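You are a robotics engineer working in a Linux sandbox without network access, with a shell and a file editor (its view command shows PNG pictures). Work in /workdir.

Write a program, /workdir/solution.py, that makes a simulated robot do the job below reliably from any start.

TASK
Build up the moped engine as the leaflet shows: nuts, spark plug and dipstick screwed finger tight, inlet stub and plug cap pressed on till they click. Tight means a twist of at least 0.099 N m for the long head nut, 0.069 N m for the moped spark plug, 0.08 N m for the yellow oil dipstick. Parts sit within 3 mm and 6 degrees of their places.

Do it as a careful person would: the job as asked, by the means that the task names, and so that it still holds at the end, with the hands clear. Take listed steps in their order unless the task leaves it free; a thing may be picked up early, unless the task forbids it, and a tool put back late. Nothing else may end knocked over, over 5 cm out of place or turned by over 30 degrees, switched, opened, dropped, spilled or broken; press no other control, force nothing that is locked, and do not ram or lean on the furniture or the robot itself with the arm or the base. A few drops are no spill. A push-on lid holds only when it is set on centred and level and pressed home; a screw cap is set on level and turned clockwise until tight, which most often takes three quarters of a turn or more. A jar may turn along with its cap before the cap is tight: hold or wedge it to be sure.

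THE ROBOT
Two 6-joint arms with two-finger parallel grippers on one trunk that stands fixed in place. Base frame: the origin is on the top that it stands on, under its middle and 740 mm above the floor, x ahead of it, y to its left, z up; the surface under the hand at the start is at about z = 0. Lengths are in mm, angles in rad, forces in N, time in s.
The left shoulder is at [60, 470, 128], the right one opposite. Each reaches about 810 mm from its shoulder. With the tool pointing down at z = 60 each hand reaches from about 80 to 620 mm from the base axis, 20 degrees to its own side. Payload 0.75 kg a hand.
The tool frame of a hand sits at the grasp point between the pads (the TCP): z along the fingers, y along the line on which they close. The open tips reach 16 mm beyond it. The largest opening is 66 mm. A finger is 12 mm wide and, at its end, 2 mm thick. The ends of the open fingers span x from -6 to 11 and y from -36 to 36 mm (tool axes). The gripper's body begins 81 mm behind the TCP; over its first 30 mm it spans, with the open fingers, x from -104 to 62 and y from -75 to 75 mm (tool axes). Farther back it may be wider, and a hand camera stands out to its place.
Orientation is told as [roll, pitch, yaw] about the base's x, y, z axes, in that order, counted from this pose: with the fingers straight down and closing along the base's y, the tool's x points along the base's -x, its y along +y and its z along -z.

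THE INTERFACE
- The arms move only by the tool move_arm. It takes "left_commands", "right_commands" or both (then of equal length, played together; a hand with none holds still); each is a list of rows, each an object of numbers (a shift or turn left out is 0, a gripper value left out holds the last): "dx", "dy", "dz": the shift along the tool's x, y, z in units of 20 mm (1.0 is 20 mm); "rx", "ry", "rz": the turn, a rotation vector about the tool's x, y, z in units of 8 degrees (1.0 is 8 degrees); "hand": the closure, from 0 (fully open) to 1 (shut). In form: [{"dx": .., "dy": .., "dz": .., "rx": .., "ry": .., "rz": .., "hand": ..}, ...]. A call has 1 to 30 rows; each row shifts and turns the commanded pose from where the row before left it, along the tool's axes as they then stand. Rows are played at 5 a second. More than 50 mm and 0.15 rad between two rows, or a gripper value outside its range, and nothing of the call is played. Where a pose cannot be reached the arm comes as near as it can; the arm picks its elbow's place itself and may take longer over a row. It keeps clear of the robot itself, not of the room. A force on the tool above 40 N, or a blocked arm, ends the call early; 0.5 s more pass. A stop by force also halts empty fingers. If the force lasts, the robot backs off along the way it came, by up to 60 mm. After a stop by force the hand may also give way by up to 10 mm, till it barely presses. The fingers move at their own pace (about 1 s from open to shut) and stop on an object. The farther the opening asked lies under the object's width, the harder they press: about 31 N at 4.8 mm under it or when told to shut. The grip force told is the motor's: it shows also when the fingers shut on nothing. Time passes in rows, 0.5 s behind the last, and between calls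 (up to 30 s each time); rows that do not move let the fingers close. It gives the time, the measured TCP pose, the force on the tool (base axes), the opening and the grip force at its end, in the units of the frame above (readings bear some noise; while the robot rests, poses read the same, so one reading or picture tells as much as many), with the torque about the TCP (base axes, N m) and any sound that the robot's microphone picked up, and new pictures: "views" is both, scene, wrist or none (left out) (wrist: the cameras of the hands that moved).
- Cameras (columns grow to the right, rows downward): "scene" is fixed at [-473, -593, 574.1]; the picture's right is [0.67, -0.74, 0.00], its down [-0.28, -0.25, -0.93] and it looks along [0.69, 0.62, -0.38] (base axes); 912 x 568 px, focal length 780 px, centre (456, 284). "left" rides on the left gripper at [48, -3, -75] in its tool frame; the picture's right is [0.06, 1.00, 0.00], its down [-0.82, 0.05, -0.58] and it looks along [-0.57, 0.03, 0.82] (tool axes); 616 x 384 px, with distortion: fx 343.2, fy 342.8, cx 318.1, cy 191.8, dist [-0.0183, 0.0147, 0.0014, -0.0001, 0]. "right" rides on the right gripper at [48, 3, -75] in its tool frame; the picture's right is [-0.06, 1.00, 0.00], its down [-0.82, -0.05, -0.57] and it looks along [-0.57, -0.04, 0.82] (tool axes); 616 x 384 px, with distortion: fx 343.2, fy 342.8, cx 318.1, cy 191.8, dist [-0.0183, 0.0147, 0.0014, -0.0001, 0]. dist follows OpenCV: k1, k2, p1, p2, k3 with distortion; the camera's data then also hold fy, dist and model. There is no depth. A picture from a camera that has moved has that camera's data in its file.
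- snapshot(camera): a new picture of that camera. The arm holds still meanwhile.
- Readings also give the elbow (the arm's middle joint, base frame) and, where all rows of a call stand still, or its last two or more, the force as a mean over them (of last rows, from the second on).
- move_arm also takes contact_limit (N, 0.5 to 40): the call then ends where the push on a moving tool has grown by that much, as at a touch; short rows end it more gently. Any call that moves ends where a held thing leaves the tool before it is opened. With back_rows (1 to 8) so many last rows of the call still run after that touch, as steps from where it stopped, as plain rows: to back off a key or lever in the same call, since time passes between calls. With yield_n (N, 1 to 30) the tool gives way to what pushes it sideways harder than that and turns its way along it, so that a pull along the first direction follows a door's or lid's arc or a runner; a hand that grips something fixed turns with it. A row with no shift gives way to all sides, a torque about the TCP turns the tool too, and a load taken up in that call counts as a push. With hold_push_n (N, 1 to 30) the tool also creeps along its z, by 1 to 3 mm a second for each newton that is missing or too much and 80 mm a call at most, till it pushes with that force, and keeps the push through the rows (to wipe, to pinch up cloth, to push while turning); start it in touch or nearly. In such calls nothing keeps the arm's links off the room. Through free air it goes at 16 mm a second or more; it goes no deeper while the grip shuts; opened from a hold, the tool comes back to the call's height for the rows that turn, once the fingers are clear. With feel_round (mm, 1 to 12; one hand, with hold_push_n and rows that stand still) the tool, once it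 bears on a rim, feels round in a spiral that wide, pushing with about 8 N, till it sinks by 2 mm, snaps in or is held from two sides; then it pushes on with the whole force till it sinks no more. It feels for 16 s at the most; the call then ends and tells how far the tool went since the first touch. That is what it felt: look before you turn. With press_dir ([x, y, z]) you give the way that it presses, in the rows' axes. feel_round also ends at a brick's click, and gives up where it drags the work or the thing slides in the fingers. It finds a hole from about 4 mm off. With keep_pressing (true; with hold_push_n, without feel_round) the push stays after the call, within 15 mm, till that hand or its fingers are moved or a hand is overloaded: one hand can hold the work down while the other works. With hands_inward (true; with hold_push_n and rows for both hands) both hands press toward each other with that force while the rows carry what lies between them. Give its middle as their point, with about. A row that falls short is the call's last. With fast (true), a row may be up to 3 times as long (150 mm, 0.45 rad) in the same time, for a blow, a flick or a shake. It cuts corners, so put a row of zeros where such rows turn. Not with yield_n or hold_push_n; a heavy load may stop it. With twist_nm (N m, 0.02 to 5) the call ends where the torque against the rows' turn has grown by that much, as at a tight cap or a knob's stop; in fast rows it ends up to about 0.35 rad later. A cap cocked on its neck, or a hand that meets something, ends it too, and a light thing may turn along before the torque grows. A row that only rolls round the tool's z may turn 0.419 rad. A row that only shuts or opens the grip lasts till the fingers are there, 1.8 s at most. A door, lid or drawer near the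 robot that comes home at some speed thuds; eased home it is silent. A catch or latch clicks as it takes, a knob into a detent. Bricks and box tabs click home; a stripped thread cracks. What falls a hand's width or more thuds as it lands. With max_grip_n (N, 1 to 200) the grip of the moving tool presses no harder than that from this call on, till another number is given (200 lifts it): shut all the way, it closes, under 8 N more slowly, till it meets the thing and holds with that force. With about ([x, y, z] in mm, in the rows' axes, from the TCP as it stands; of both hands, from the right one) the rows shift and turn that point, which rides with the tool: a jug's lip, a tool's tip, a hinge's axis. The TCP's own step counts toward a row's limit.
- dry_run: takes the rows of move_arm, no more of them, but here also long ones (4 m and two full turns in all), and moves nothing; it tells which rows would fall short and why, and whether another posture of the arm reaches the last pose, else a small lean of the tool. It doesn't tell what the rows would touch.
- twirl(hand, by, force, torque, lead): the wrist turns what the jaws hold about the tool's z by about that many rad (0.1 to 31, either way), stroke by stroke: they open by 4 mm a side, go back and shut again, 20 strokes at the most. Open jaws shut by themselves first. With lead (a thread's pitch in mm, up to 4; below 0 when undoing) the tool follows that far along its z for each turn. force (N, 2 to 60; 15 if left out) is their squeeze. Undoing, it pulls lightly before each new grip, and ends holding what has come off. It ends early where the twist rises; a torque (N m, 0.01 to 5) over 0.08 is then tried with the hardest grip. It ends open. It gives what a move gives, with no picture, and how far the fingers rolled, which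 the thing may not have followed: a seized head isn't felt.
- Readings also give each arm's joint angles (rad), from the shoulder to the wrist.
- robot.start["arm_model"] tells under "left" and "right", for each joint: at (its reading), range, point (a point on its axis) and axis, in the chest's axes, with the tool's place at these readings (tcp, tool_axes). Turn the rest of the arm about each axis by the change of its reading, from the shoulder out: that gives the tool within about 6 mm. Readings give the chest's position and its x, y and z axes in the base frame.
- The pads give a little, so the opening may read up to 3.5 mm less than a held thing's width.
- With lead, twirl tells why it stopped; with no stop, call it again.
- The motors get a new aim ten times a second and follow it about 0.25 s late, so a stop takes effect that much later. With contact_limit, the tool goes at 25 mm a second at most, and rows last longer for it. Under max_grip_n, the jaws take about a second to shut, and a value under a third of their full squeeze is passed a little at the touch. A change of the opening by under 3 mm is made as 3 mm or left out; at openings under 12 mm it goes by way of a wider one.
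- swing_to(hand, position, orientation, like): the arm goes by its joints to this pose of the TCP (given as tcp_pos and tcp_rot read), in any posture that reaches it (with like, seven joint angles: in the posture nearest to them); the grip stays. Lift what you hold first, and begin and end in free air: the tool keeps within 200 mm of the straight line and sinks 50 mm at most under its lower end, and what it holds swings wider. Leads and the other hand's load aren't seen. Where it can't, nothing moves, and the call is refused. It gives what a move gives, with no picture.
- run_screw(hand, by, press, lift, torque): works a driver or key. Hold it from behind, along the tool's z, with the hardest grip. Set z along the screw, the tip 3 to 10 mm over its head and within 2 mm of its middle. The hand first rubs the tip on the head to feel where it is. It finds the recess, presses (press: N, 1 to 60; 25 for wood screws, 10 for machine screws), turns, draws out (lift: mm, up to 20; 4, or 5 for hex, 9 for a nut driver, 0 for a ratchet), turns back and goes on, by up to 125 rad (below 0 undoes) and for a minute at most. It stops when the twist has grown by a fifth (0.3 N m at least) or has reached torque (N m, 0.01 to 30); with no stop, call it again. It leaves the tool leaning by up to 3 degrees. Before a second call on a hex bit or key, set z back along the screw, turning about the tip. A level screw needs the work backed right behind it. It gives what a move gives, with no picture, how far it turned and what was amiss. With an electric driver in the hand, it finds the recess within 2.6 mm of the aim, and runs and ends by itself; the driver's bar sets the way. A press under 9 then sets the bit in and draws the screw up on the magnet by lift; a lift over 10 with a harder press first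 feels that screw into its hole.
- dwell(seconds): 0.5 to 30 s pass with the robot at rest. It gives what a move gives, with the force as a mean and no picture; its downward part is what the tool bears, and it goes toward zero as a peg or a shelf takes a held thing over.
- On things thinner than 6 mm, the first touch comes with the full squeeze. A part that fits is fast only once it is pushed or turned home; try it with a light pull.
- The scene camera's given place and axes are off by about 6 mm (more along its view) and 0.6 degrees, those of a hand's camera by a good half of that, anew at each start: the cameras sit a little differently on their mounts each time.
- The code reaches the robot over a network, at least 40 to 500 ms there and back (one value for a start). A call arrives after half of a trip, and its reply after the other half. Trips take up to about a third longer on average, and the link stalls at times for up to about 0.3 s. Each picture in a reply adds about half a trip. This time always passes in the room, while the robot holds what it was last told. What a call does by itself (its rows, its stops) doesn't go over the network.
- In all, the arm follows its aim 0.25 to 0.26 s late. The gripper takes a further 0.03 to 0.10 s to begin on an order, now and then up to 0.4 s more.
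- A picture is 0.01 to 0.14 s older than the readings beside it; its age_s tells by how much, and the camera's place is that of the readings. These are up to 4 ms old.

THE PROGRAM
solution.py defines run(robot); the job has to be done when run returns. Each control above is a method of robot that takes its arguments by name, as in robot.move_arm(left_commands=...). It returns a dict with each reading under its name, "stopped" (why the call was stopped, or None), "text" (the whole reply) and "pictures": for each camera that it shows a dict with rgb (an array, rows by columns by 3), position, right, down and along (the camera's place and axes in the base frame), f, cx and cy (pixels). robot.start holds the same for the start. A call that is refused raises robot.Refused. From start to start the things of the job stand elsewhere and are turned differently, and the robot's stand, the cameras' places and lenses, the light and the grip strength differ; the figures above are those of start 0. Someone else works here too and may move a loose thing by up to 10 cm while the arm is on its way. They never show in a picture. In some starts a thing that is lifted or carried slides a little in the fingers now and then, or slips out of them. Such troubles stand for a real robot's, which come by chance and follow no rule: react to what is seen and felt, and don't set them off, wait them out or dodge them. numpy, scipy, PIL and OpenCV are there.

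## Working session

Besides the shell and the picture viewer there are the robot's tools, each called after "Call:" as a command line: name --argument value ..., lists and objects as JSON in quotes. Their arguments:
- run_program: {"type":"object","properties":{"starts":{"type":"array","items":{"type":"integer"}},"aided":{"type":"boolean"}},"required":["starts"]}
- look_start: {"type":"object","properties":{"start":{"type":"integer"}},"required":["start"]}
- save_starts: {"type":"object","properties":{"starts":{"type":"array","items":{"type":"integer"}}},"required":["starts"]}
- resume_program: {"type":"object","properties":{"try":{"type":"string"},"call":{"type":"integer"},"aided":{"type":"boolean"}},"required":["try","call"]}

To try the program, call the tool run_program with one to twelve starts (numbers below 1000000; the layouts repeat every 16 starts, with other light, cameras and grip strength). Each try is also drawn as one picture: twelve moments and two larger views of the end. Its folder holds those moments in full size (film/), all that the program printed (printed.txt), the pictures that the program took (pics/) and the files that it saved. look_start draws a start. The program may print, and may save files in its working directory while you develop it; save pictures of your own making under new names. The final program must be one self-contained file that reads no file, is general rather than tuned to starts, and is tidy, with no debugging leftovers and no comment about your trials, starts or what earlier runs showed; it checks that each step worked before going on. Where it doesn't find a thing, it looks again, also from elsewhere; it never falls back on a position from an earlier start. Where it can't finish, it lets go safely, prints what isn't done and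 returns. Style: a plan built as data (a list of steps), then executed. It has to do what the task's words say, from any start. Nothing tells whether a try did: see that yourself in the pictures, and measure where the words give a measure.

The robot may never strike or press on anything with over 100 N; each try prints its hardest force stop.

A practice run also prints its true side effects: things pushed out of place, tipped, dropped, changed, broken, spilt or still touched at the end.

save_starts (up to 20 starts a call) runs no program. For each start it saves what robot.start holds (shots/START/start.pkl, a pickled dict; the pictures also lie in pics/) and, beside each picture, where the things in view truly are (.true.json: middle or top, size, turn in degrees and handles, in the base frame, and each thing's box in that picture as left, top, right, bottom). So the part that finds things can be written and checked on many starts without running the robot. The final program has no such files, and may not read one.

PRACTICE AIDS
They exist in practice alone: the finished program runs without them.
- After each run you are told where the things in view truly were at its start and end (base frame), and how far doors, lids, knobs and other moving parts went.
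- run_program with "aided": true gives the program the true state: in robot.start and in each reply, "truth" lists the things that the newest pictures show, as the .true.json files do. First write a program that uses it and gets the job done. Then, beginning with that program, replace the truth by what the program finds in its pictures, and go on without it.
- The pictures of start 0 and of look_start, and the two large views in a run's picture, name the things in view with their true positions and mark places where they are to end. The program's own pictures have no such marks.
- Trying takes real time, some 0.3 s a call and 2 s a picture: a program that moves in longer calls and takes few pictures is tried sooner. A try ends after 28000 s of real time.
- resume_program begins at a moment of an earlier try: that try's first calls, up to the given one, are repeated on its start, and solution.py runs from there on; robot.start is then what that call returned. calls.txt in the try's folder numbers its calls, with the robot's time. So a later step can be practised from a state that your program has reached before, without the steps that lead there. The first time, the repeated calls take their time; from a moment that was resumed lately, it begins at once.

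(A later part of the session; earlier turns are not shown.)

```bash
cd /workdir && diff -ru src_bak_ctx16 src | head -700 | cut -c1-160
```

```text
diff -ru src_bak_ctx16/30_arm.py src/30_arm.py
--- src_bak_ctx16/30_arm.py	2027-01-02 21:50:33.130228874 +0000
+++ src/30_arm.py	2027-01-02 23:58:17.294392063 +0000
@@ -100,6 +100,11 @@
     def tool(self):
         return self.tool_for(self.q)
 
+    @property
+    def bears_down(self):
+        """Tells whether the tool plainly rests on something."""
+        return self.wrench[2] > 9
+
     def joints(self, T, slack=0.0):
         """The joint readings that put the tool at T; None if it is out of reach, or the forearm would meet the stand."""
         q, (x, y, z) = inverse(self.hand, inv(self.base) @ T), apply(T, -Z * HAND)
@@ -181,7 +186,7 @@
                 steps.append(inv(self.aim) @ T)
                 self.aim = T
         reply = self.rows(steps, look, **options)
-        if free:
+        if free and not self.bears_down:
             self.lag.learn(self.q, aims[-1] - self.q - self.give(self.q, Z * self.burden), self.q - before)
         return reply
 
@@ -238,7 +243,8 @@
 
     def barred(self, T):
         """Tells whether the robot keeps the tool from this pose, as too near to its body."""
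-        return self.inward(T).any() and "no clear posture" in self.rehearse([self.home, T], 9)
+        verdict = self.rehearse([self.home, T], 9) if self.inward(T).any() else ""
+        return "no clear posture" in verdict and "other arm" not in verdict
 
     def go(self, *stops, look=False, pace=1.0, push=None, free=True):
         """Goes through the stops in straight lines, easing in and out of each.
@@ -289,7 +295,7 @@
     def settle(self, T, within=0.9, tries=3):
         """Corrects the tool's pose until its nose is that near to where it should be."""
         for _ in range(tries):
-            if norm(self.miss(T) * (1, 1, 0.2, 20, 20, 20)) < within:
+            if norm(self.miss(T) * (1, 1, 0.2, 20, 20, 20)) < within or self.bears_down:
                 break
             self.inch(T)
 
diff -ru src_bak_ctx16/50_parts.py src/50_parts.py
--- src_bak_ctx16/50_parts.py	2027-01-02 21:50:33.130290614 +0000
+++ src/50_parts.py	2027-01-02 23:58:17.293345483 +0000
@@ -37,11 +37,12 @@
 
 
 ENGINE = Kind("engine", "red", Shape(
-    [block(75, 122.5, 0, 5, y=-51), *(rod(3.2, 100, STUD_TOP, x, y, 16) for x, y in STUDS), rod(23.5, 100, 143.6),
+    [block(75, 122.5, 0, 7, y=-51), *(rod(3.2, 100, STUD_TOP, x, y, 16) for x, y in STUDS), rod(23.5, 100, 143.6),
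      block(47, 47, 64, 100, corner=12), block(40, 62.3, 62, 90, y=-105.6, corner=12), rod(13.7, 90, 101, y=FILLER)],
     [oblong(15.2, 10.4, 90, y=POCKET), circle(8.5, 101, y=FILLER)],
     [block(44, 108, 5, 62, y=-61), sideways(rod(42, -63, 0), 0, (0, 0, 52)), sideways(rod(29, -53, 0), 0, (0, -112, 42)),
-     sideways(rod(7, -69, 0), 0, (0, -112, 42))], spacing=2), floors=(0,), patch=slice(1), swing=20)
+     sideways(rod(7, -69, 0), 0, (0, -112, 42)), *(rod(5.5, 7, 11, x, y, 8) for x in (-65, 65) for y in (-163.5, 61.5))],
+    spacing=2), floors=(0,), patch=slice(1), swing=20)
 BOARD = Kind("parts board", "wood", Shape(
     [block(105, 109.6, 0, 12), block(23.8, 104.8, 12, 42, x=76), block(3.2, 75, 12, 20, x=-80, y=30)],
     [oblong(14.2, 10.3, 42, x=76, y=75), oblong(8.3, 8.3, 42, x=76, y=-70)], spacing=3), floors=(0,), patch=slice(1), swing=20)
diff -ru src_bak_ctx16/55_find.py src/55_find.py
--- src_bak_ctx16/55_find.py	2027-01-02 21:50:33.130326870 +0000
+++ src/55_find.py	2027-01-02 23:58:17.296640762 +0000
@@ -60,13 +60,31 @@
         cv2.fillConvexPoly(picture, outline, float(value))
 
 
+def disc(size):
+    return cv2.getStructuringElement(cv2.MORPH_ELLIPSE, (size, size))
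+
+
+def bare_pixels(view, screens):
+    """Where the view shows these shapes, with no edges on them but their own."""
+    covered, expected = np.zeros((2, *view.free.shape), np.uint8)
+    for shape, T in screens:
+        for solid in shape.solids:
+            paint(view, apply(T, solid), covered, 1)
+        expected[tuple(Edges(shape, T, view, screens).uv.round().astype(int).T[::-1])] = 1
+    edges = (norm(np.concatenate(slopes(view), 2), axis=2) > 2.5) * view.free * (1 - cv2.dilate(expected, disc(5)))
+    return covered > cv2.morphologyEx(cv2.medianBlur(edges, 3), cv2.MORPH_CLOSE, disc(15))
+
+
 class Votes:
-    """Level maps of the share of the views that see a colour, leaving out what known things hide."""
+    """Level maps of the share of the views that see a colour, leaving out what known things hide.
+
+    On those of them that are a backdrop, the colour counts where there are edges that do not belong to them.
+    """
 
-    def __init__(self, colour, views, things, area):
+    def __init__(self, colour, views, things, area, backdrop):
         self.views, self.pictures, self.maps = views, [], {}
         self.x, self.y = np.meshgrid(*(np.arange(*span, CELL, dtype=np.float32) for span in area))
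-        self.solids = [(999 if thing.kind.colour == colour else corners[:, 2].max(), corners)
+        self.solids = [(999 if thing.kind.colour == colour and thing not in backdrop else corners[:, 2].max(), corners)
                        for thing in things for corners in (apply(thing.T, solid) for solid in thing.kind.shape.solids)]
         self.solids.sort(key=lambda solid: solid[0])
         for view in views:
@@ -74,7 +92,8 @@
             for top, corners in self.solids:
                 paint(view, corners, tops, top)
             tops[view.free == 0] = 999
-            self.pictures.append((colour_mask(view, colour).astype(np.uint8), cv2.dilate(tops, np.ones((5, 5)))))
+            coloured = colour_mask(view, colour) > (bare_pixels(view, screens_of(backdrop)) if backdrop else 0)
+            self.pictures.append((coloured.astype(np.uint8), cv2.dilate(tops, np.ones((5, 5)))))
 
     def ground(self, z):
         """A map of where the top of a known thing lies at about this height."""
@@ -106,8 +125,8 @@
     patch = np.concatenate(kind.patches)
     middle = (patch.min(0) + patch.max(0)) / 2
     step = min(20 * DEG, 6 / norm(patch - middle, axis=1).max())
-    propped = product((15, 32, 50, 70), (0, 30, 60) if kind.turns else (0,)) if fallen and kind.flat else ()
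-    for tilt, spin in [*kind.rests, *propped]:
+    tilts = (15, 32, 50, 70) if kind.flat else (25, 50) if kind.small else ()
+    for tilt, spin in [*kind.rests, *product(tilts * fallen, (0,) if kind.small else (0, 30, 60))]:
         period = 2 * np.pi if tilt % 180 else 2 * np.pi / kind.turns if kind.turns else step / 2
         yaws = np.linspace(-period / 2, period / 2, int(period / step) + 1, endpoint=False)
         for yaw in yaws[np.abs(yaws) <= kind.swing]:
@@ -121,8 +140,7 @@
     inside = np.zeros((2 * half + 1,) * 2, np.uint8)
     for outline in outlines:
         cv2.fillConvexPoly(inside, cv2.convexHull(((outline + half) * 16).astype(np.int32)), 1, shift=4)
-    disc = cv2.getStructuringElement(cv2.MORPH_ELLIPSE, (9, 9))
-    inner, outer = inside - cv2.erode(inside, disc), cv2.dilate(inside, disc) - inside
+    inner, outer = inside - cv2.erode(inside, disc(9)), cv2.dilate(inside, disc(9)) - inside
     return np.float32(inner / inner.sum() - outer / outer.sum())
 
 
@@ -200,7 +218,9 @@
 
     ledges are further heights that it may have fallen onto, wherever something is there to bear it.
     """
-    votes, screens, guesses, found = Votes(kind.colour, views, things, area), screens_of(things), [], []
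+    backdrop = [thing for thing in things if thing.mounted and ledges and kind.colour == "grey"]
+    votes, screens, guesses, found = Votes(kind.colour, views, things, area, backdrop), screens_of(things), [], []
+    space = Space(screens)
     for A in attitudes(kind, bool(ledges)):
         lowest, kernel = apply(A, kind.shape.corners)[:, 2].min(), stencil(kind, A)
         for floor in {*kind.floors, *ledges}:
@@ -212,7 +232,7 @@
             guesses += [(answer.flat[i], shift(votes.x.flat[i], votes.y.flat[i], floor - lowest), A)
                         for i in peaks[np.argsort(-answer.flat[peaks])[:2 * places]]]
     guesses.sort(key=lambda guess: -guess[0])
-    guesses = [guess for guess in guesses if guess[0] > 0.4 * guesses[0][0]]
+    guesses = [guess for guess in guesses if guess[0] > 0.4 * guesses[0][0] and not (ledges and space.buries(guess[1][:3, 3]))]
     size = kind.shape.radius
     while guesses and len(found) < places:
         best, place = guesses[0][0], guesses[0][1][:3, 3]
diff -ru src_bak_ctx16/60_room.py src/60_room.py
--- src_bak_ctx16/60_room.py	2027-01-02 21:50:33.130383137 +0000
+++ src/60_room.py	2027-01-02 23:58:17.296864488 +0000
@@ -60,6 +60,14 @@
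         _, _, elbow, _, wrist, _ = apply(inv(T) @ arm.base, chain(arm.hand, q)[2])
         return self.clearance(T, clouds + [(np.linspace(elbow, wrist, 31), 26)])
 
+    def buries(self, point, depth=0.0):
+        """Tells whether the point lies at least that deep within something."""
+        return self.clearance(pose(point), [(np.zeros((1, 3)), 0)]) < -depth
+
+    def bears(self, point):
+        """Tells whether something could lie at this point: there is room over it, and a solid thing under it."""
+        return self.buries(point - 5 * Z) and not self.buries(point + 4 * Z)
+
     def free_round(self, x, y):
         """How far the table is free round this spot."""
         apart = np.maximum(np.maximum(self.low[:, :2] - (x, y), (x, y) - self.high[:, :2]), 0)
diff -ru src_bak_ctx16/65_grips.py src/65_grips.py
--- src_bak_ctx16/65_grips.py	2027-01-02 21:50:33.130364596 +0000
+++ src/65_grips.py	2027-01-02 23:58:17.295321716 +0000
@@ -119,5 +119,6 @@
 
 def widest_room(space, T, width):
     """The room that fingers about to close on this width have on both their sides, and the opening for it."""
-    return max((min(margin, space.clearance(T, hand_clouds(opening))), opening)
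-               for margin in (6, 4, 2.5) for opening in [min(round(width + 2 * margin), round(WIDEST))])
+    return max(((min(margin, space.clearance(T, hand_clouds(opening))), opening)
+                for margin in (6, 4, 2.5) for opening in [min(round(width + 2 * margin), round(WIDEST))]),
+               key=lambda option: option[0] + option[1] / 10)
diff -ru src_bak_ctx16/70_choice.py src/70_choice.py
--- src_bak_ctx16/70_choice.py	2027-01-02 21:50:33.130400879 +0000
+++ src/70_choice.py	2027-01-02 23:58:17.295801033 +0000
@@ -59,7 +59,8 @@
     shape, axis = arm.load.kind.shape, picked[:3, 2]
     tilt = angle_between(axis, Z)
     squared = turn(np.cross(Z, axis), np.round(tilt / (np.pi / 2)) * np.pi / 2 - tilt) if abs(axis[2]) < 0.9999 else np.eye(4)
-    spots = [(min(space.free_round(x, y), 70) / 12 + sum(comfort(a, tool_at((x, y, 40))) for a in arm.team.values())
+    ample = max(70, shape.radius + 35)
+    spots = [(min(space.free_round(x, y), ample) / 12 + sum(comfort(a, tool_at((x, y, 40))) for a in arm.team.values())
               - norm((x - 160, y + 30 * SIDE[arm.hand])) / 100, x, y) for x in range(80, 330, 12) for y in range(-120, 121, 12)]
     corners = np.r_[shape.corners, apply(inv(arm.held) @ shift(z=1.5), np.concatenate(fingers(arm.width + 10)))]
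     for lying, (_, x, y) in product((squared @ picked, picked, DOWN @ arm.held), sorted(spots, reverse=True)[:30]):
@@ -69,7 +70,7 @@
             T = shift(x, y) @ turn(Z, yaw) @ lying
             tool = T @ inv(arm.held)
             score = comfort(arm, tool) + comfort(arm, shift(z=STANDOFF) @ tool)
-            if score > -np.inf and space.leeway(arm, shift(z=8) @ tool, hand_clouds(round(arm.width + 12))) > 4:
+            if score > -np.inf and space.leeway(arm, shift(z=8) @ tool, hand_clouds(round(arm.width + 12)) + carried(arm)[-1:]) > 4:
                 options.append((score, T))
         if options:
             return max(options, key=lambda option: option[0])[1]
diff -ru src_bak_ctx16/75_bench.py src/75_bench.py
--- src_bak_ctx16/75_bench.py	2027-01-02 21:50:33.130478315 +0000
+++ src/75_bench.py	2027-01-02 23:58:17.297115392 +0000
@@ -11,7 +11,7 @@
               (350, -140, 260, 25, 10), (250, -120, 270, 0, 20), (140, -130, 250, 65, 20), (130, -170, 260, 0, 25),
               (140, -320, 250, 50, 15), (250, -100, 290, 10, -20), (300, -200, 260, 90, 0), (330, -200, 260, -50, -5)]}
 LOOSE = [BARREL, HEAD, BASE_GASKET, HEAD_GASKET, CAP, DIPSTICK, REED, STUB, PLUG, WASHER, NUT]
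-LEDGES = (5, 22, 42, 70, 92, 102, 144, 172, 186, 210)
+LEDGES = (8, 22, 42, 70, 92, 102, 144, 172, 186, 210)
 
 
 def outlook(arm, point, yaw, pitch, distance, sight=(-0.3, 0, 1)):
@@ -150,16 +150,18 @@
             return []
         kind, others = part.kind, self.others(part)
         screens = screens_of(others)
-        found = find(kind, views, others, area_round(part.middle, radius), 3 if radius < 100 else 7, ledges)
+        space, found = Space(screens), find(kind, views, others, area_round(part.middle, radius), 3 if radius < 100 else 7, ledges)
         found.append(weightiest(kind, [slide(kind.shape, part.T, views, 4, screens)[1]], views, screens))
-        found = [s for s in found if s.credible and s.evidence > evidence and Space(screens).clearance(s.T, [(kind.shape.cloud, 0)]) < 7]
+        found = [s for s in found if s.credible and s.evidence > evidence
+                 and space.clearance(s.T, [(kind.shape.cloud, 0)]) < 7 and not space.buries(s.middle + 6 * Z, 1.5)]
         poses = [at_rest(kind, s.T) for s in sorted(found, key=lambda s: -s.weight)]
         return [T @ turn(Z, np.pi / 2 * round(yaw_of(inv(T) @ part.T) * 2 / np.pi) * (kind is BARREL)) for T in poses]
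 
     def confirm(self, part, views):
         """Finds from views from near by whether a loose part lies about where it is thought to, and notes where."""
-        fallen = ([apply(part.T, part.kind.shape.corners)[:, 2].min()], 110) if part.lost else ()
-        poses = self.sightings(part, views, part.kind.shape.radius + 25, *fallen)
+        lowest = apply(part.T, part.kind.shape.corners)[:, 2].min()
+        ledges = [lowest] if part.lost or lowest > 50 else []
+        poses = self.sightings(part, views, part.kind.shape.radius + 25, ledges, 110 if part.lost else -np.inf)
         part.T, part.lost = (poses[0], False) if poses else (part.T, True)
         return not part.lost
 
@@ -170,15 +172,14 @@
         """Further pictures of those places within that radius of a lost part that the views show least."""
         screens, chosen = screens_of(self.others(part)), []
         space, spots = Space(screens), self.random.uniform(*area_round(part.middle, 0.8 * radius).T, (400, 2))
-        places = np.array([(x, y, z + 4) for (x, y), z in product(spots, (0, 12, 42, 100, 210))
-                           if 0 < space.clearance(shift(x, y, z + 4), [(np.zeros((1, 3)), 0)]) < 15 - 9 * (z == 12)])
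+        places = np.array([(x, y, z + 3) for (x, y), z in product(spots, (0, 12, *LEDGES)) if space.bears((x, y, z))]).reshape(-1, 3)
 
         def shown(view):
             return view.shows(places, screens) * np.minimum(330 / norm(places - view.eye, axis=1), 1) ** 2
 
         options, seen = [], sum(map(shown, views), np.zeros(len(places)))
         for arm, place in product(self.arms.values(), places[:350]):
-            yaw, pitch, distance = self.random.uniform((-np.pi, -0.5, 220), (np.pi, 0.35, 400))
+            yaw, pitch, distance = self.random.uniform((-np.pi, -0.5, min(100 + radius, 220)), (np.pi, 0.45, 400))
             tool = outlook(arm, place, yaw, pitch, distance)
             over_bench = tool[2, 3] > 110 and all(low < at < high for at, (low, high) in zip(tool[:2, 3], WORK_AREA))
             if over_bench and comfort(arm, tool) > -2 and space.leeway(arm, tool, carried(arm)) > 20:
@@ -200,7 +201,7 @@
         if not part.lost and self.confirm(part, self.inspect(arm, part)):
             return
         last, views, tried = part.T, [], []
-        for radius in (130, 200, 300, 450, 700, 1200):
+        for radius in (70, 130, 200, 300, 450, 700, 1200):
             views += list(self.comb(part, radius, views))
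             for T in self.sightings(part, views, radius, LEDGES)[:4]:
                 part.T = T
diff -ru src_bak_ctx16/80_hands.py src/80_hands.py
--- src_bak_ctx16/80_hands.py	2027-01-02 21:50:33.130455842 +0000
+++ src/80_hands.py	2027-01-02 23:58:17.297422088 +0000
@@ -94,7 +94,7 @@
     opening, on_table = arm.opening, apply(goal, Z * TIP)[2] < -1
     for short in (4.5, 3, 1.5, 0) if on_table and not part.kind.small else (0,):
         arm.go(goal @ shift(z=-short), free=False)
-        if arm.wrench[2] > 9:
+        if arm.bears_down:
             break
     if apply(inv(goal), arm.tool[:3, 3])[2] > -4 - 3 * part.kind.flat:
         arm.set_fingers(0, HOLDS[part.kind].squeeze)
@@ -164,18 +164,18 @@
     arm.go(*route(arm, (above or [goal])[0], bench.space(arm), carried(arm)), *[goal] * len(above), look=True)
 
 
-def park(bench, arm):
-    """Leaves a small load on the table where both arms can get at it, and a large one where it was first taken."""
+def park(bench, arm, in_the_open=False):
+    """Leaves the load on the table where both arms get at it; a large one goes back to its first place if it can."""
+    def suits(spot):
+        tool = spot @ inv(arm.held)
+        return comfort(arm, tool) + comfort(arm, shift(z=20) @ tool) + min(space.clearance(tool, hand_clouds(round(arm.width))), 4)
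+
     part, space = arm.load, bench.space(arm)
-    if part.kind.small:
+    turns = 0 if part.kind.small or in_the_open else part.kind.turns
+    spot = max((part.picked @ turn(Z, 2 * np.pi * k / turns) for k in range(turns)), key=suits, default=None)
+    if spot is None or suits(spot) == -np.inf:
         upright = arm.grip.waist is HOLDS[part.kind].top and HOLDS[part.kind].stands
         spot = parking(arm, np.eye(4) if upright else part.picked, space)
-    else:
-        def suits(spot):
-            tool = spot @ inv(arm.held)
-            return comfort(arm, tool) + min(space.clearance(tool, hand_clouds(round(arm.width))), 4)
-
-        spot = max((part.picked @ turn(Z, 2 * np.pi * k / part.kind.turns) for k in range(part.kind.turns)), key=suits)
     come_down(bench, arm, shift(z=12) @ spot @ inv(arm.held))
     check_hold(bench, arm)
     arm.go(shift(z=-0.5) @ spot @ inv(arm.held), pace=0.6, free=False)
@@ -194,7 +194,7 @@
 def pick_for(bench, part, final, shapes=()):
     """The best pick for a part among the other things and these further shapes, or None; at need the fingers may graze."""
     space, bare = Space([*screens_of(bench.others(part)), *shapes]), bare_space(bench)
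-    return None if part.lost else best_pick(part, final, space, bare, 0.3) or best_pick(part, final, space, bare, -1.3)
+    return None if part.lost else best_pick(part, final, space, bare, 0.3) or best_pick(part, final, space, bare, -0.9)
 
 
 def choose_part(bench, step):
@@ -207,14 +207,13 @@
     """Level shifts over what a part lies on, each with the score of picking it up at its end."""
     T, cloud, ways = part.T, apply(part.T, part.kind.shape.cloud), []
     core = [(0.8 * cloud + 0.2 * part.middle + Z, 0)]
-    ground = [(np.r_[part.middle[:2], cloud[:, 2].min() - 7][None], 0)]
+    ground = np.r_[part.middle[:2], cloud[:, 2].min() - 11]
     needed = min(space.clearance(np.eye(4), core), 0) - 0.1
     for way in map(heading, np.radians(range(0, 360, 15))):
         reach = 0
-        while reach < 60 and space.clearance(pose(way * (reach + 4)), core) > needed \
-                and space.clearance(pose(way * (reach + 9)), ground) < 0:
-            reach += 4
-        for distance in range(reach, 7, -16):
+        while reach < 60 and space.clearance(pose(way * (reach + 2)), core) > needed and space.buries(ground + way * (reach + 7)):
+            reach += 2
+        for distance in range(reach, 3, -max(reach // 4, 3)):
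             part.T = pose(way * distance) @ T
             pick = pick_for(bench, part, final)
             ways += [(pick[0] - distance / 50, way * distance)] if pick else []
@@ -230,11 +229,11 @@
     space, hand, options = Space(screens_of(bench.others(part))), hand_clouds(0), []
     ways = sorted((way for way in ways_out(bench, part, final, space) if way[0] > least), key=lambda way: -way[0])[:12]
     top = np.r_[part.middle[:2], apply(part.T, part.kind.shape.corners)[:, 2].max()]
-    for yaw, toward, lean in bench.random.uniform(0, (2 * np.pi, 2 * np.pi, 1), (800 * bool(ways), 3)):
-        leaning = turn(heading(toward), lean) @ tool_at((0, 0, 0), yaw)
+    for yaw, toward, side, lean, off in bench.random.uniform(0, (*[2 * np.pi] * 3, 1, 5 * part.kind.flat), (1500 * bool(ways), 5)):
+        leaning = turn(heading(toward), lean ** 2) @ tool_at((0, 0, 0), yaw)
         tips = apply(leaning, np.concatenate(fingers(0)))
-        tool = pose(top - tips[tips[:, 2] < tips[:, 2].min() + 1].mean(0)) @ leaning
-        ease, arm = max(((comfort(arm, tool), arm) for arm in bench.arms.values()), key=lambda option: option[0])
+        tool = pose(top + off * heading(side) - tips[tips[:, 2] < tips[:, 2].min() + 1].mean(0)) @ leaning
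+        ease, arm = max(((comfort(arm, tool) - off / 3, arm) for arm in bench.arms.values()), key=lambda option: option[0])
         room = min(space.leeway(arm, tool @ shift(z=-back), hand) for back in (0, 12, STANDOFF)) if ease > -3 else 0
         for score, way in ways if room > 0.5 else ():
             tightest = min(room, 3, *(space.leeway(arm, pose(way * share) @ tool, hand) for share in (0.25, 0.5, 0.75, 1)))
@@ -246,9 +245,11 @@
         bench.travel(arm, tool @ shift(z=-STANDOFF))
         arm.go(tool @ shift(z=-8))
         arm.settle(tool @ shift(z=-8))
-        arm.go(pose(-5 * Z) @ tool, pose(way - 5 * Z) @ tool, pose(way + 4 * Z) @ tool, pace=0.5, free=False)
+        arm.go(tool, push=-6 * Z)
+        down = gap(tool, arm.tool)[2] - 6
+        arm.go(pose(way + 3 * unit(way) + down * Z) @ tool, pose(way + 4 * Z) @ tool, pace=0.5, free=False)
         arm.draw_back(arm.tool, STANDOFF)
-        part.T = pose(way) @ part.T
+        part.T = pose(0.6 * way) @ part.T
         bench.locate(arm, part)
     return bool(options)
 
@@ -261,8 +262,8 @@
     if part.kind is BARREL:
         bench.orient(arm, part)
     for drags_left in (2, 1, 0):
-        pick = pick_for(bench, part, final)
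-        cornered = part.kind.small and (pick is None or part.kind.flat and not pick[2].upright)
+        pick, on_engine = pick_for(bench, part, final), part.middle[2] > 90
+        cornered = part.kind.small and (pick is None or part.kind.flat and (on_engine or not pick[2].upright) or on_engine and part.misses)
         if not (drags_left and cornered and drag_out(bench, part, final, pick[0] + 1 if pick else -np.inf)):
             break
     if pick is None:
@@ -284,5 +285,5 @@
         if place:
             hand_over(bench, arm, *place)
         else:
-            park(bench, arm)
+            park(bench, arm, in_the_open=True)
     raise Trouble(f"the {step.kind.name} does not get into the right hand")
diff -ru src_bak_ctx16/90_run.py src/90_run.py
--- src_bak_ctx16/90_run.py	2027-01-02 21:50:33.130497202 +0000
+++ src/90_run.py	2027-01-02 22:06:00.508296156 +0000
@@ -64,9 +64,13 @@
 
 
 def stand_down(bench, arm):
-    """Puts down what the hand still holds, and takes the hand away."""
-    if arm.load:
-        park(bench, arm)
+    """Puts down what the hand still holds, at need right below it, and takes the hand away."""
+    if arm.load and not succeeds(park, bench, arm) and arm.load:
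+        space, tool = bench.space(arm), arm.tool
+        while space.clearance(shift(z=-2) @ tool, carried(arm)) > -1 and arm.joints(shift(z=-2) @ tool) is not None:
+            tool = shift(z=-2) @ tool
+        arm.go(tool, pace=0.6, free=False)
+        let_go(arm)
     bench.retire(arm)
 
 
```

```bash
cd /workdir && cat src/10_geom.py src/15_shape.py src/20_view.py
```

```text
from copy import copy
from functools import cached_property, lru_cache
from itertools import islice, product

import cv2
import numpy as np
from scipy.sparse import coo_matrix
from scipy.sparse.csgraph import connected_components
from scipy.spatial import ConvexHull
from scipy.spatial.transform import Rotation

cv2.setNumThreads(1)

# ---------------------------------------------------------------- geometry
# Poses are 4 x 4 matrices; lengths are in mm and angles in rad.

DEG = np.pi / 180
X, Y, Z = np.eye(3)
norm = np.linalg.norm
inv = np.linalg.inv


def unit(v):
    return np.asarray(v, float) / (norm(v, axis=-1, keepdims=True) + 1e-12)


def exp(w):
    return cv2.Rodrigues(np.asarray(w, float))[0]


def log(R):
    return Rotation.from_matrix(R).as_rotvec()


def pose(p=(0, 0, 0), R=None):
    T = np.eye(4)
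    T[:3, 3] = p
    if R is not None:
        T[:3, :3] = R
    return T


def shift(x=0.0, y=0.0, z=0.0):
    return pose((x, y, z))


def turn(axis, angle):
    return pose(R=exp(unit(axis) * angle))


def apply(T, points):
    return np.asarray(points, float) @ T[:3, :3].T + T[:3, 3]


def gap(A, B):
    """Shift and rotation vector, in base axes, that take pose A to pose B."""
    return np.r_[B[:3, 3] - A[:3, 3], log(B[:3, :3] @ A[:3, :3].T)]


def nudge(T, d):
    """The inverse of gap: T shifted by d[:3] and turned about its origin by d[3:]."""
    return pose(T[:3, 3] + d[:3], exp(d[3:]) @ T[:3, :3])


def frame(p, z, x):
    """The pose at p with this z axis and its x axis as near to x as can be."""
    z = unit(z)
    x = unit(x - np.dot(x, z) * z)
    return pose(p, np.c_[x, np.cross(z, x), z])


def heading(angle):
    return np.array([np.cos(angle), np.sin(angle), 0.0])


def wrap(angle, period=2 * np.pi):
    return (angle + period / 2) % period - period / 2


def yaw_of(T):
    return np.arctan2(T[1, 0], T[0, 0])


def angle_between(a, b):
    return np.arccos(np.clip(np.dot(unit(a), unit(b)), -1, 1))


def skew(v):
    o = np.zeros(len(v))
    return np.stack([o, -v[:, 2], v[:, 1], v[:, 2], o, -v[:, 0], -v[:, 1], v[:, 0], o], 1).reshape(-1, 3, 3)


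DOWN = pose(R=np.diag([-1.0, 1.0, -1.0]))


def tool_at(p, yaw=0.0, pitch=0.0):
    """Fingers down; the camera looks toward the heading yaw, and more steeply down with pitch."""
    return pose(p) @ turn(Z, yaw) @ turn(Y, pitch) @ DOWN


# -------------------------------------------------------------- kinematics
# Six joints: waist, shoulder, elbow, forearm roll, wrist pitch, wrist roll.

SIDE = {"left": 1, "right": -1}
SHOULDER = {hand: np.array([60.0, 470.0 * s, 128.0]) for hand, s in SIDE.items()}
UPPER_ARM, FOREARM, HAND = np.array([59.55, 0.0, 300.0]), 300.0, 199.8
JOINT_LOW = np.array([-2.9, -1.6, 0.42, -2.6, 0.35, -2.95])
JOINT_HIGH = np.array([2.9, 1.18, 2.9, 2.6, 2.15, 2.95])
STIFFNESS = np.array([43.0, 265.0, 227.0, 10.4, 37.0, 10.4])


def chain(hand, q):
    """The tool's pose, and each joint's axis and a point on it."""
    R1 = exp(Z * q[0]) @ exp(Y * q[1])
    R2 = R1 @ exp(Y * q[2])
    R3 = R2 @ exp(Z * q[3])
    R4 = R3 @ exp(Y * q[4]) @ exp(Z * q[5])
    elbow = SHOULDER[hand] + R1 @ UPPER_ARM
    wrist = elbow + R2[:, 2] * FOREARM
    axes = np.array([Z, R1[:, 1], R2[:, 1], R2[:, 2], R3[:, 1], R4[:, 2]])
    points = np.array([SHOULDER[hand], SHOULDER[hand], elbow, elbow, wrist, wrist])
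    return pose(wrist + R4[:, 2] * HAND, R4), axes, points


def forward(hand, q):
    return chain(hand, q)[0]


def jacobian(hand, q):
    T, axes, points = chain(hand, q)
    return np.c_[np.cross(axes, T[:3, 3] - points), axes].T


def inverse(hand, T):
    """Joint angles for T with the elbow up and the wrist bent down, or None if it is too far."""
    w = T[:3, 3] - T[:3, 2] * HAND - SHOULDER[hand]
    a, b, d = norm(UPPER_ARM), FOREARM, norm(w)
    if not abs(a - b) + 1 < d < a + b:
        return None
    upper = np.arctan2(np.hypot(w[0], w[1]), w[2]) - np.arccos((a * a + d * d - b * b) / (2 * a * d))
    lean = np.arctan2(UPPER_ARM[0], UPPER_ARM[2])
    q0, q1 = np.arctan2(w[1], w[0]), upper - lean
    q2 = np.pi - np.arccos((a * a + b * b - d * d) / (2 * a * b)) + lean
    W = (exp(Z * q0) @ exp(Y * (q1 + q2))).T @ T[:3, :3]
    return np.array([q0, q1, q2, np.arctan2(W[1, 2], W[0, 2]), np.arccos(np.clip(W[2, 2], -1, 1)),
                     np.arctan2(W[2, 1], -W[2, 0])])


# ------------------------------------------------------------------ shapes

def circle(r, z, x=0.0, y=0.0, n=32):
    a = np.arange(n) * 2 * np.pi / n
    return np.c_[x + r * np.cos(a), y + r * np.sin(a), np.full(n, float(z))]


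def rod(r, low, high, x=0.0, y=0.0, n=32):
    return np.r_[circle(r, low, x, y, n), circle(r, high, x, y, n)]


def oblong(half_x, half_y, z, x=0.0, y=0.0, corner=0.0):
    """The outline of a level rectangle with rounded corners."""
    arc = np.linspace(0, np.pi / 2, 6 if corner else 1)
    return np.array([(x + sx * (half_x - corner) + corner * np.cos(a + k * np.pi / 2),
                      y + sy * (half_y - corner) + corner * np.sin(a + k * np.pi / 2), z)
                     for k, (sx, sy) in enumerate(((1, 1), (-1, 1), (-1, -1), (1, -1))) for a in arc])


def block(half_x, half_y, low, high, x=0.0, y=0.0, corner=0.0):
    return np.r_[oblong(half_x, half_y, low, x, y, corner), oblong(half_x, half_y, high, x, y, corner)]


def skin(solid, spacing):
    """Points all over the surface of a convex solid."""
    points = []
    for corners in solid[ConvexHull(solid).simplices]:
        a, b, c = np.roll(corners, -norm(np.roll(corners, 1, 0) - np.roll(corners, 2, 0), axis=1).argmin(), 0)
        s, t = (np.linspace(0, 1, int(1.3 * norm(side) / spacing) + 2) for side in (b - a, c - b))
        points.append((a + s[:, None, None] * (b - a + t[:, None] * (c - b))).reshape(-1, 3))
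    points = np.concatenate([solid] + points)
    return points[np.unique((points // spacing).astype(int) @ (1, 4096, 4096 ** 2), return_index=True)[1]]


class Shape:
    """Convex solids, given by their corners, and closed lines on them (counter-clockwise from outside).

    bulk are solids that hide things and stand in the way, but whose edges are not looked for.
    """

    def __init__(self, solids, lines=(), bulk=(), spacing=1.0):
        self.solids = [*solids, *bulk]
        self.corners = np.concatenate(self.solids)
        self.middle = (self.corners.min(0) + self.corners.max(0)) / 2
        self.radius = norm(self.corners - self.middle, axis=1).max()
        self.centres = np.array([(solid.min(0) + solid.max(0)) / 2 for solid in self.solids])
        self.radii = np.array([norm(solid - centre, axis=1).max() for solid, centre in zip(self.solids, self.centres)])
        self.faces, edges = [], [np.zeros((0, 4, 3))]
        for k, points in enumerate(self.solids):
            hull = ConvexHull(points)
            self.faces.append(np.unique(hull.equations.round(5), axis=0))
            for c in range(3 * (k < len(solids))):
                ends, other = points[np.delete(hull.simplices, c, 1)], hull.neighbors[:, c]
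                n1, n2 = hull.equations[:, :3], hull.equations[other, :3]
                real = (other > np.arange(len(other))) & ((n1 * n2).sum(1) < 0.9999)
                edges.append(np.stack([ends[:, 0], ends[:, 1], n1, n2], 1)[real])
        for line in lines:
            ahead = np.roll(line, -1, 0)
            normal = np.broadcast_to(unit(np.cross(line, ahead).sum(0)), line.shape)
            edges.append(np.stack([line, ahead, normal, normal], 1))
        a, b, n1, n2 = np.concatenate(edges).transpose(1, 0, 2)
        count = np.ceil(norm(b - a, axis=1) / spacing).astype(int)
        i = np.repeat(np.arange(len(a)), count)
        t = (np.arange(len(i)) - (np.cumsum(count) - count)[i] + 0.5) / count[i]
        self.points, self.along = a[i] + (b - a)[i] * t[:, None], unit(b - a)[i]
        self.length = (norm(b - a, axis=1) / count)[i]
        self.normals = np.stack([n1, n2], 1)[i]
        bend = (n1 * n2).sum(1)[i]
        self.sharp = (bend < 0.8) | (bend > 0.99999)

    def hides(self, points, eye, margin=-0.25):
        """Which points, in the shape's frame, lie behind or within its solids as seen from eye."""
        hidden = np.zeros(len(points), bool)
        way, offsets = eye - points, eye - self.centres
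        squares, along = np.einsum("ni,ni->n", way, way)[:, None], way @ offsets.T
        t = np.clip(along / squares, 0, 1)
        passes = (offsets ** 2).sum(1) + t * (t * squares - 2 * along) < (self.radii + margin + 1) ** 2
        for k in np.flatnonzero(passes.any(0)):
            near, faces = np.flatnonzero(passes[:, k] & ~hidden), self.faces[k]
            outside, rate = faces[:, :3] @ points[near].T + (faces[:, 3:] - margin), faces[:, :3] @ way[near].T
            cross = -outside / np.where(np.abs(rate) < 1e-9, 1e-9, rate)
            enter = np.where(rate <= -1e-9, cross, 0).max(0, initial=0)
            hidden[near] = enter < np.where(rate > -1e-9, cross, 1).min(0, initial=1)
        return hidden

    def outline(self, eye):
        """Indices of the edge points that show from eye."""
        facing = np.einsum("nij,nj->ni", self.normals, eye - self.points) > 0
        i = np.flatnonzero(facing.any(1) & (self.sharp | ~facing.all(1)))
        return i[~self.hides(self.points[i], eye)]

    def around(self, point, radius):
        """This shape with only the edges near a point."""
        shape, near = copy(self), norm(self.points - point, axis=1) < radius
        for name in ("points", "along", "length", "normals", "sharp"):
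            setattr(shape, name, getattr(self, name)[near])
        return shape

    @cached_property
    def cloud(self):
        return np.concatenate([skin(solid, np.clip(np.ptp(solid, axis=0).max() / 60, 1.5, 5)) for solid in self.solids])


# ---------------------------------------------------------------- pictures

@lru_cache(maxsize=64)
def fingers(width):
    """Both fingers' blades and knuckles in the tool frame."""
    blade = [(-2, 0, 16.3), (8.8, 0, 16.3), (-2, 1.5, 16.3), (8.8, 1.5, 16.3),
             (-19, 3.5, -40), (21, 3.5, -40), (-19, 23, -40), (21, 23, -40)]
    knuckle = [(x, y, z) for z, xs, ys in ((-39, (-19, 21), (3.5, 23)), (-48, (-25, 28), (4, 25.5)), (-58, (-27, 30), (4, 27)),
                                           (-76, (-19, 20), (5, 28))) for x in xs for y in ys]
    return [(np.array(part) + (0, width / 2, 0)) * (1, s, 1) for s in (1, -1) for part in (blade, knuckle)]


@lru_cache(maxsize=64)
def finger_shape(width):
    return Shape([], bulk=fingers(width))


@lru_cache(maxsize=8)
def slopes(view):
    """The picture's Lab gradient: three channels along the rows, three down the columns."""
    lab = cv2.cvtColor(view.rgb.astype(np.float32) / 255, cv2.COLOR_RGB2Lab)
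    smooth = cv2.GaussianBlur(lab, (0, 0), 0.6) * np.float32([1, 1.5, 1.5])
    return [cv2.Scharr(smooth, cv2.CV_32F, *d, scale=1 / 32) for d in ((1, 0), (0, 1))]


def sample(image, uv):
    flat = np.asarray(uv, np.float32).reshape(-1, 1, 2)
    pieces = [cv2.remap(image, flat[i:i + 30000], None, cv2.INTER_LINEAR) for i in range(0, len(flat), 30000)]
    return np.concatenate(pieces or [np.zeros(0)]).reshape(uv.shape[:-1] + image.shape[2:])


class View:
    """A picture of a hand's camera, freed of distortion, with the arm's state when it was taken."""

    def __init__(self, arm, picture):
        self.arm, self.q, self.width = arm, arm.q.copy(), round(arm.width * 2) / 2
        self.K = np.array([[picture["f"], 0, picture["cx"]], [0, picture["fy"], picture["cy"]], [0, 0, 1]])
        self.f = picture["f"]
        self.rgb = cv2.undistort(picture["rgb"], self.K, np.asarray(picture["dist"], float))
        self.size = np.array(self.rgb.shape[1::-1])
        self.place()

    def place(self):
        """Works out where the camera was, and which pixels the fingers leave free."""
        self.tool = self.arm.tool_for(self.q)
        self.T = self.tool @ self.arm.mount
        self.eye = self.T[:3, 3]
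        self.load = [(self.arm.load.kind.shape, self.tool @ self.arm.held, 1.5)] if self.arm.load else []
        free = np.zeros(self.rgb.shape[:2], np.uint8)
        free[3:-3, 3:-3] = 1
        for part in fingers(self.width):
            outline = cv2.convexHull(self.project(apply(self.tool, part)).round().astype(np.int32))
            cv2.fillConvexPoly(free, outline, 0)
        self.free = cv2.erode(free, np.ones((7, 7), np.uint8))

    def in_hand(self):
        """This view in the tool's frame, for looking at the load."""
        view = copy(self)
        view.tool, view.T, view.eye, view.load = np.eye(4), self.arm.mount, self.arm.mount[:3, 3], []
        return view

    def project(self, points):
        p = (np.asarray(points, float) - self.eye) @ self.T[:3, :3] @ self.K.T
        return p[..., :2] / np.maximum(p[..., 2:], 5.0)

    def depth(self, points):
        return (np.asarray(points, float) - self.eye) @ self.T[:3, 2]

    def rays(self, uv):
        uv = np.asarray(uv, float)
        return unit(np.concatenate([uv, np.ones_like(uv[..., :1])], -1) @ inv(self.K).T @ self.T[:3, :3].T)

    def on_level(self, uv, z):
        d = self.rays(uv)
        return self.eye + d * (z - self.eye[2]) / np.minimum(d[..., 2:], -1e-3)

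    def shows(self, points, screens=()):
        """Which points are in the picture and hidden neither by the fingers or their load nor by screens.

        A screen is a shape with its pose, and maybe a margin round it.
        """
        uv = self.project(points)
        shown = (uv > 4).all(1) & (uv < self.size - 5).all(1) & (self.depth(points) > 20)
        if not shown.any():
            return shown
        middle = points[shown].mean(0)
        size, sight = norm(points[shown] - middle, axis=1).max(), unit(middle - self.eye)
        for shape, T, margin in [(finger_shape(self.width), self.tool, 0.8), *self.load, *((*s, -0.25)[:3] for s in screens)]:
            offset = apply(T, shape.middle) - self.eye
            if offset @ offset - (offset @ sight) ** 2 < (size + shape.radius) ** 2:
                back = inv(T)
                shown[shown] = ~shape.hides(apply(back, points[shown]), apply(back, self.eye), margin)
        return shown

    def contrast(self, uv, across):
        """How sharply the colour changes at these pixels in these directions."""
        gx, gy = slopes(self)
        return norm(sample(gx, uv) * across[..., :1] + sample(gy, uv) * across[..., 1:], axis=-1)


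# ------------------------------------------------------- fitting to pictures

class Edges:
    """The edge points of a shape at pose T that one view should show."""

    def __init__(self, shape, T, view, screens=()):
        i = shape.outline(apply(inv(T), view.eye))
        i = i[view.shows(apply(T, shape.points[i]), screens)]
        self.view, self.local, self.along, self.length = view, shape.points[i], shape.along[i], shape.length[i]
        self.move(T)

    def move(self, T):
        view = self.view
        self.points = apply(T, self.local)
        self.uv = view.project(self.points)
        run = (view.project(self.points + 0.1 * self.along @ T[:3, :3].T) - self.uv) * 10
        self.pixels = np.minimum(norm(run, axis=1) * self.length, 4.0)
        self.across = unit(run)[:, ::-1] * (1, -1)

    def profile(self, offsets):
        """Contrast at these distances across each point."""
        uv = self.uv[:, None] + self.across[:, None] * offsets[:, None]
        return self.view.contrast(uv, self.across[:, None])

    def search(self, reach):
        """How far across each point the likeliest true edge lies, and how much to trust that."""
        offsets = np.linspace(-1, 1, 21) * (2 * reach + 1)
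        g = self.profile(offsets)
        peak = (g[:, 1:-1] >= g[:, :-2]) & (g[:, 1:-1] > g[:, 2:])
        merit = peak * g[:, 1:-1] ** 2 / (g[:, 1:-1] ** 2 + 2.5) * np.exp(-0.5 * (offsets[1:-1] / (reach + 0.5)) ** 2)
        k, rows = merit.argmax(1) + 1, np.arange(len(g))
        before, top, after = g[rows, k - 1], g[rows, k], g[rows, k + 1]
        fine = np.clip(0.5 * (after - before) / np.maximum(2 * top - before - after, 1e-6), -0.5, 0.5)
        return offsets[k] + fine * (offsets[1] - offsets[0]), merit.any(1) * top ** 2 / (top ** 2 + 2.5)

    def jacobian(self, T):
        """Pixels across each point for each unit of nudge to T."""
        view, z = self.view, self.view.depth(self.points)[:, None]
        tilt = ((self.uv - view.K[:2, 2]) * self.across).sum(1, keepdims=True)
        g = np.c_[self.across * np.diag(view.K)[:2], -tilt] / z @ view.T[:3, :3].T
        return np.c_[g, np.cross(self.points - T[:3, 3], g)]


def fit(shape, T, views, spread, reach=4.0, screens=(), axes=np.eye(3), pivot=None):
    """The pose near T at which the shape's edges lie on those of the views.

    spread tells how far the pose may differ from T, along and about axes through the shape's point pivot.
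    Also gives the share of the edges that was found, and their length in pixels.
    """
    pivot = pose(shape.middle if pivot is None else pivot)
    start, turn_both = T @ pivot, np.kron(np.eye(2), axes)
    prior = turn_both @ np.diag(np.asarray(spread, float) ** -2) @ turn_both.T
    while True:
        seen = [e for e in (Edges(shape, T, view, screens) for view in views) if len(e.uv)]
        for _ in range(3):
            H, b = prior.copy(), -prior @ gap(start, T @ pivot)
            for e in seen:
                d, trust = e.search(reach)
                J = e.jacobian(T @ pivot)
                w = e.pixels * trust / (1 + (d / reach) ** 2) ** 2 / (8 * reach ** 2)
                H += J.T @ (J * w[:, None])
                b += J.T @ (d * w)
            T = nudge(T @ pivot, np.linalg.solve(H, b)) @ inv(pivot)
            for e in seen:
                e.move(T)
        if reach <= 0.8:
            break
        reach = max(0.8, reach / 1.7)
    found = total = 0.0
    for e in seen:
        d, trust = e.search(1.0)
        found += (e.pixels * trust * np.exp(-0.5 * (d / 0.9) ** 2)).sum()
        total += e.pixels.sum()
    return T, found / (total + 30), total
```

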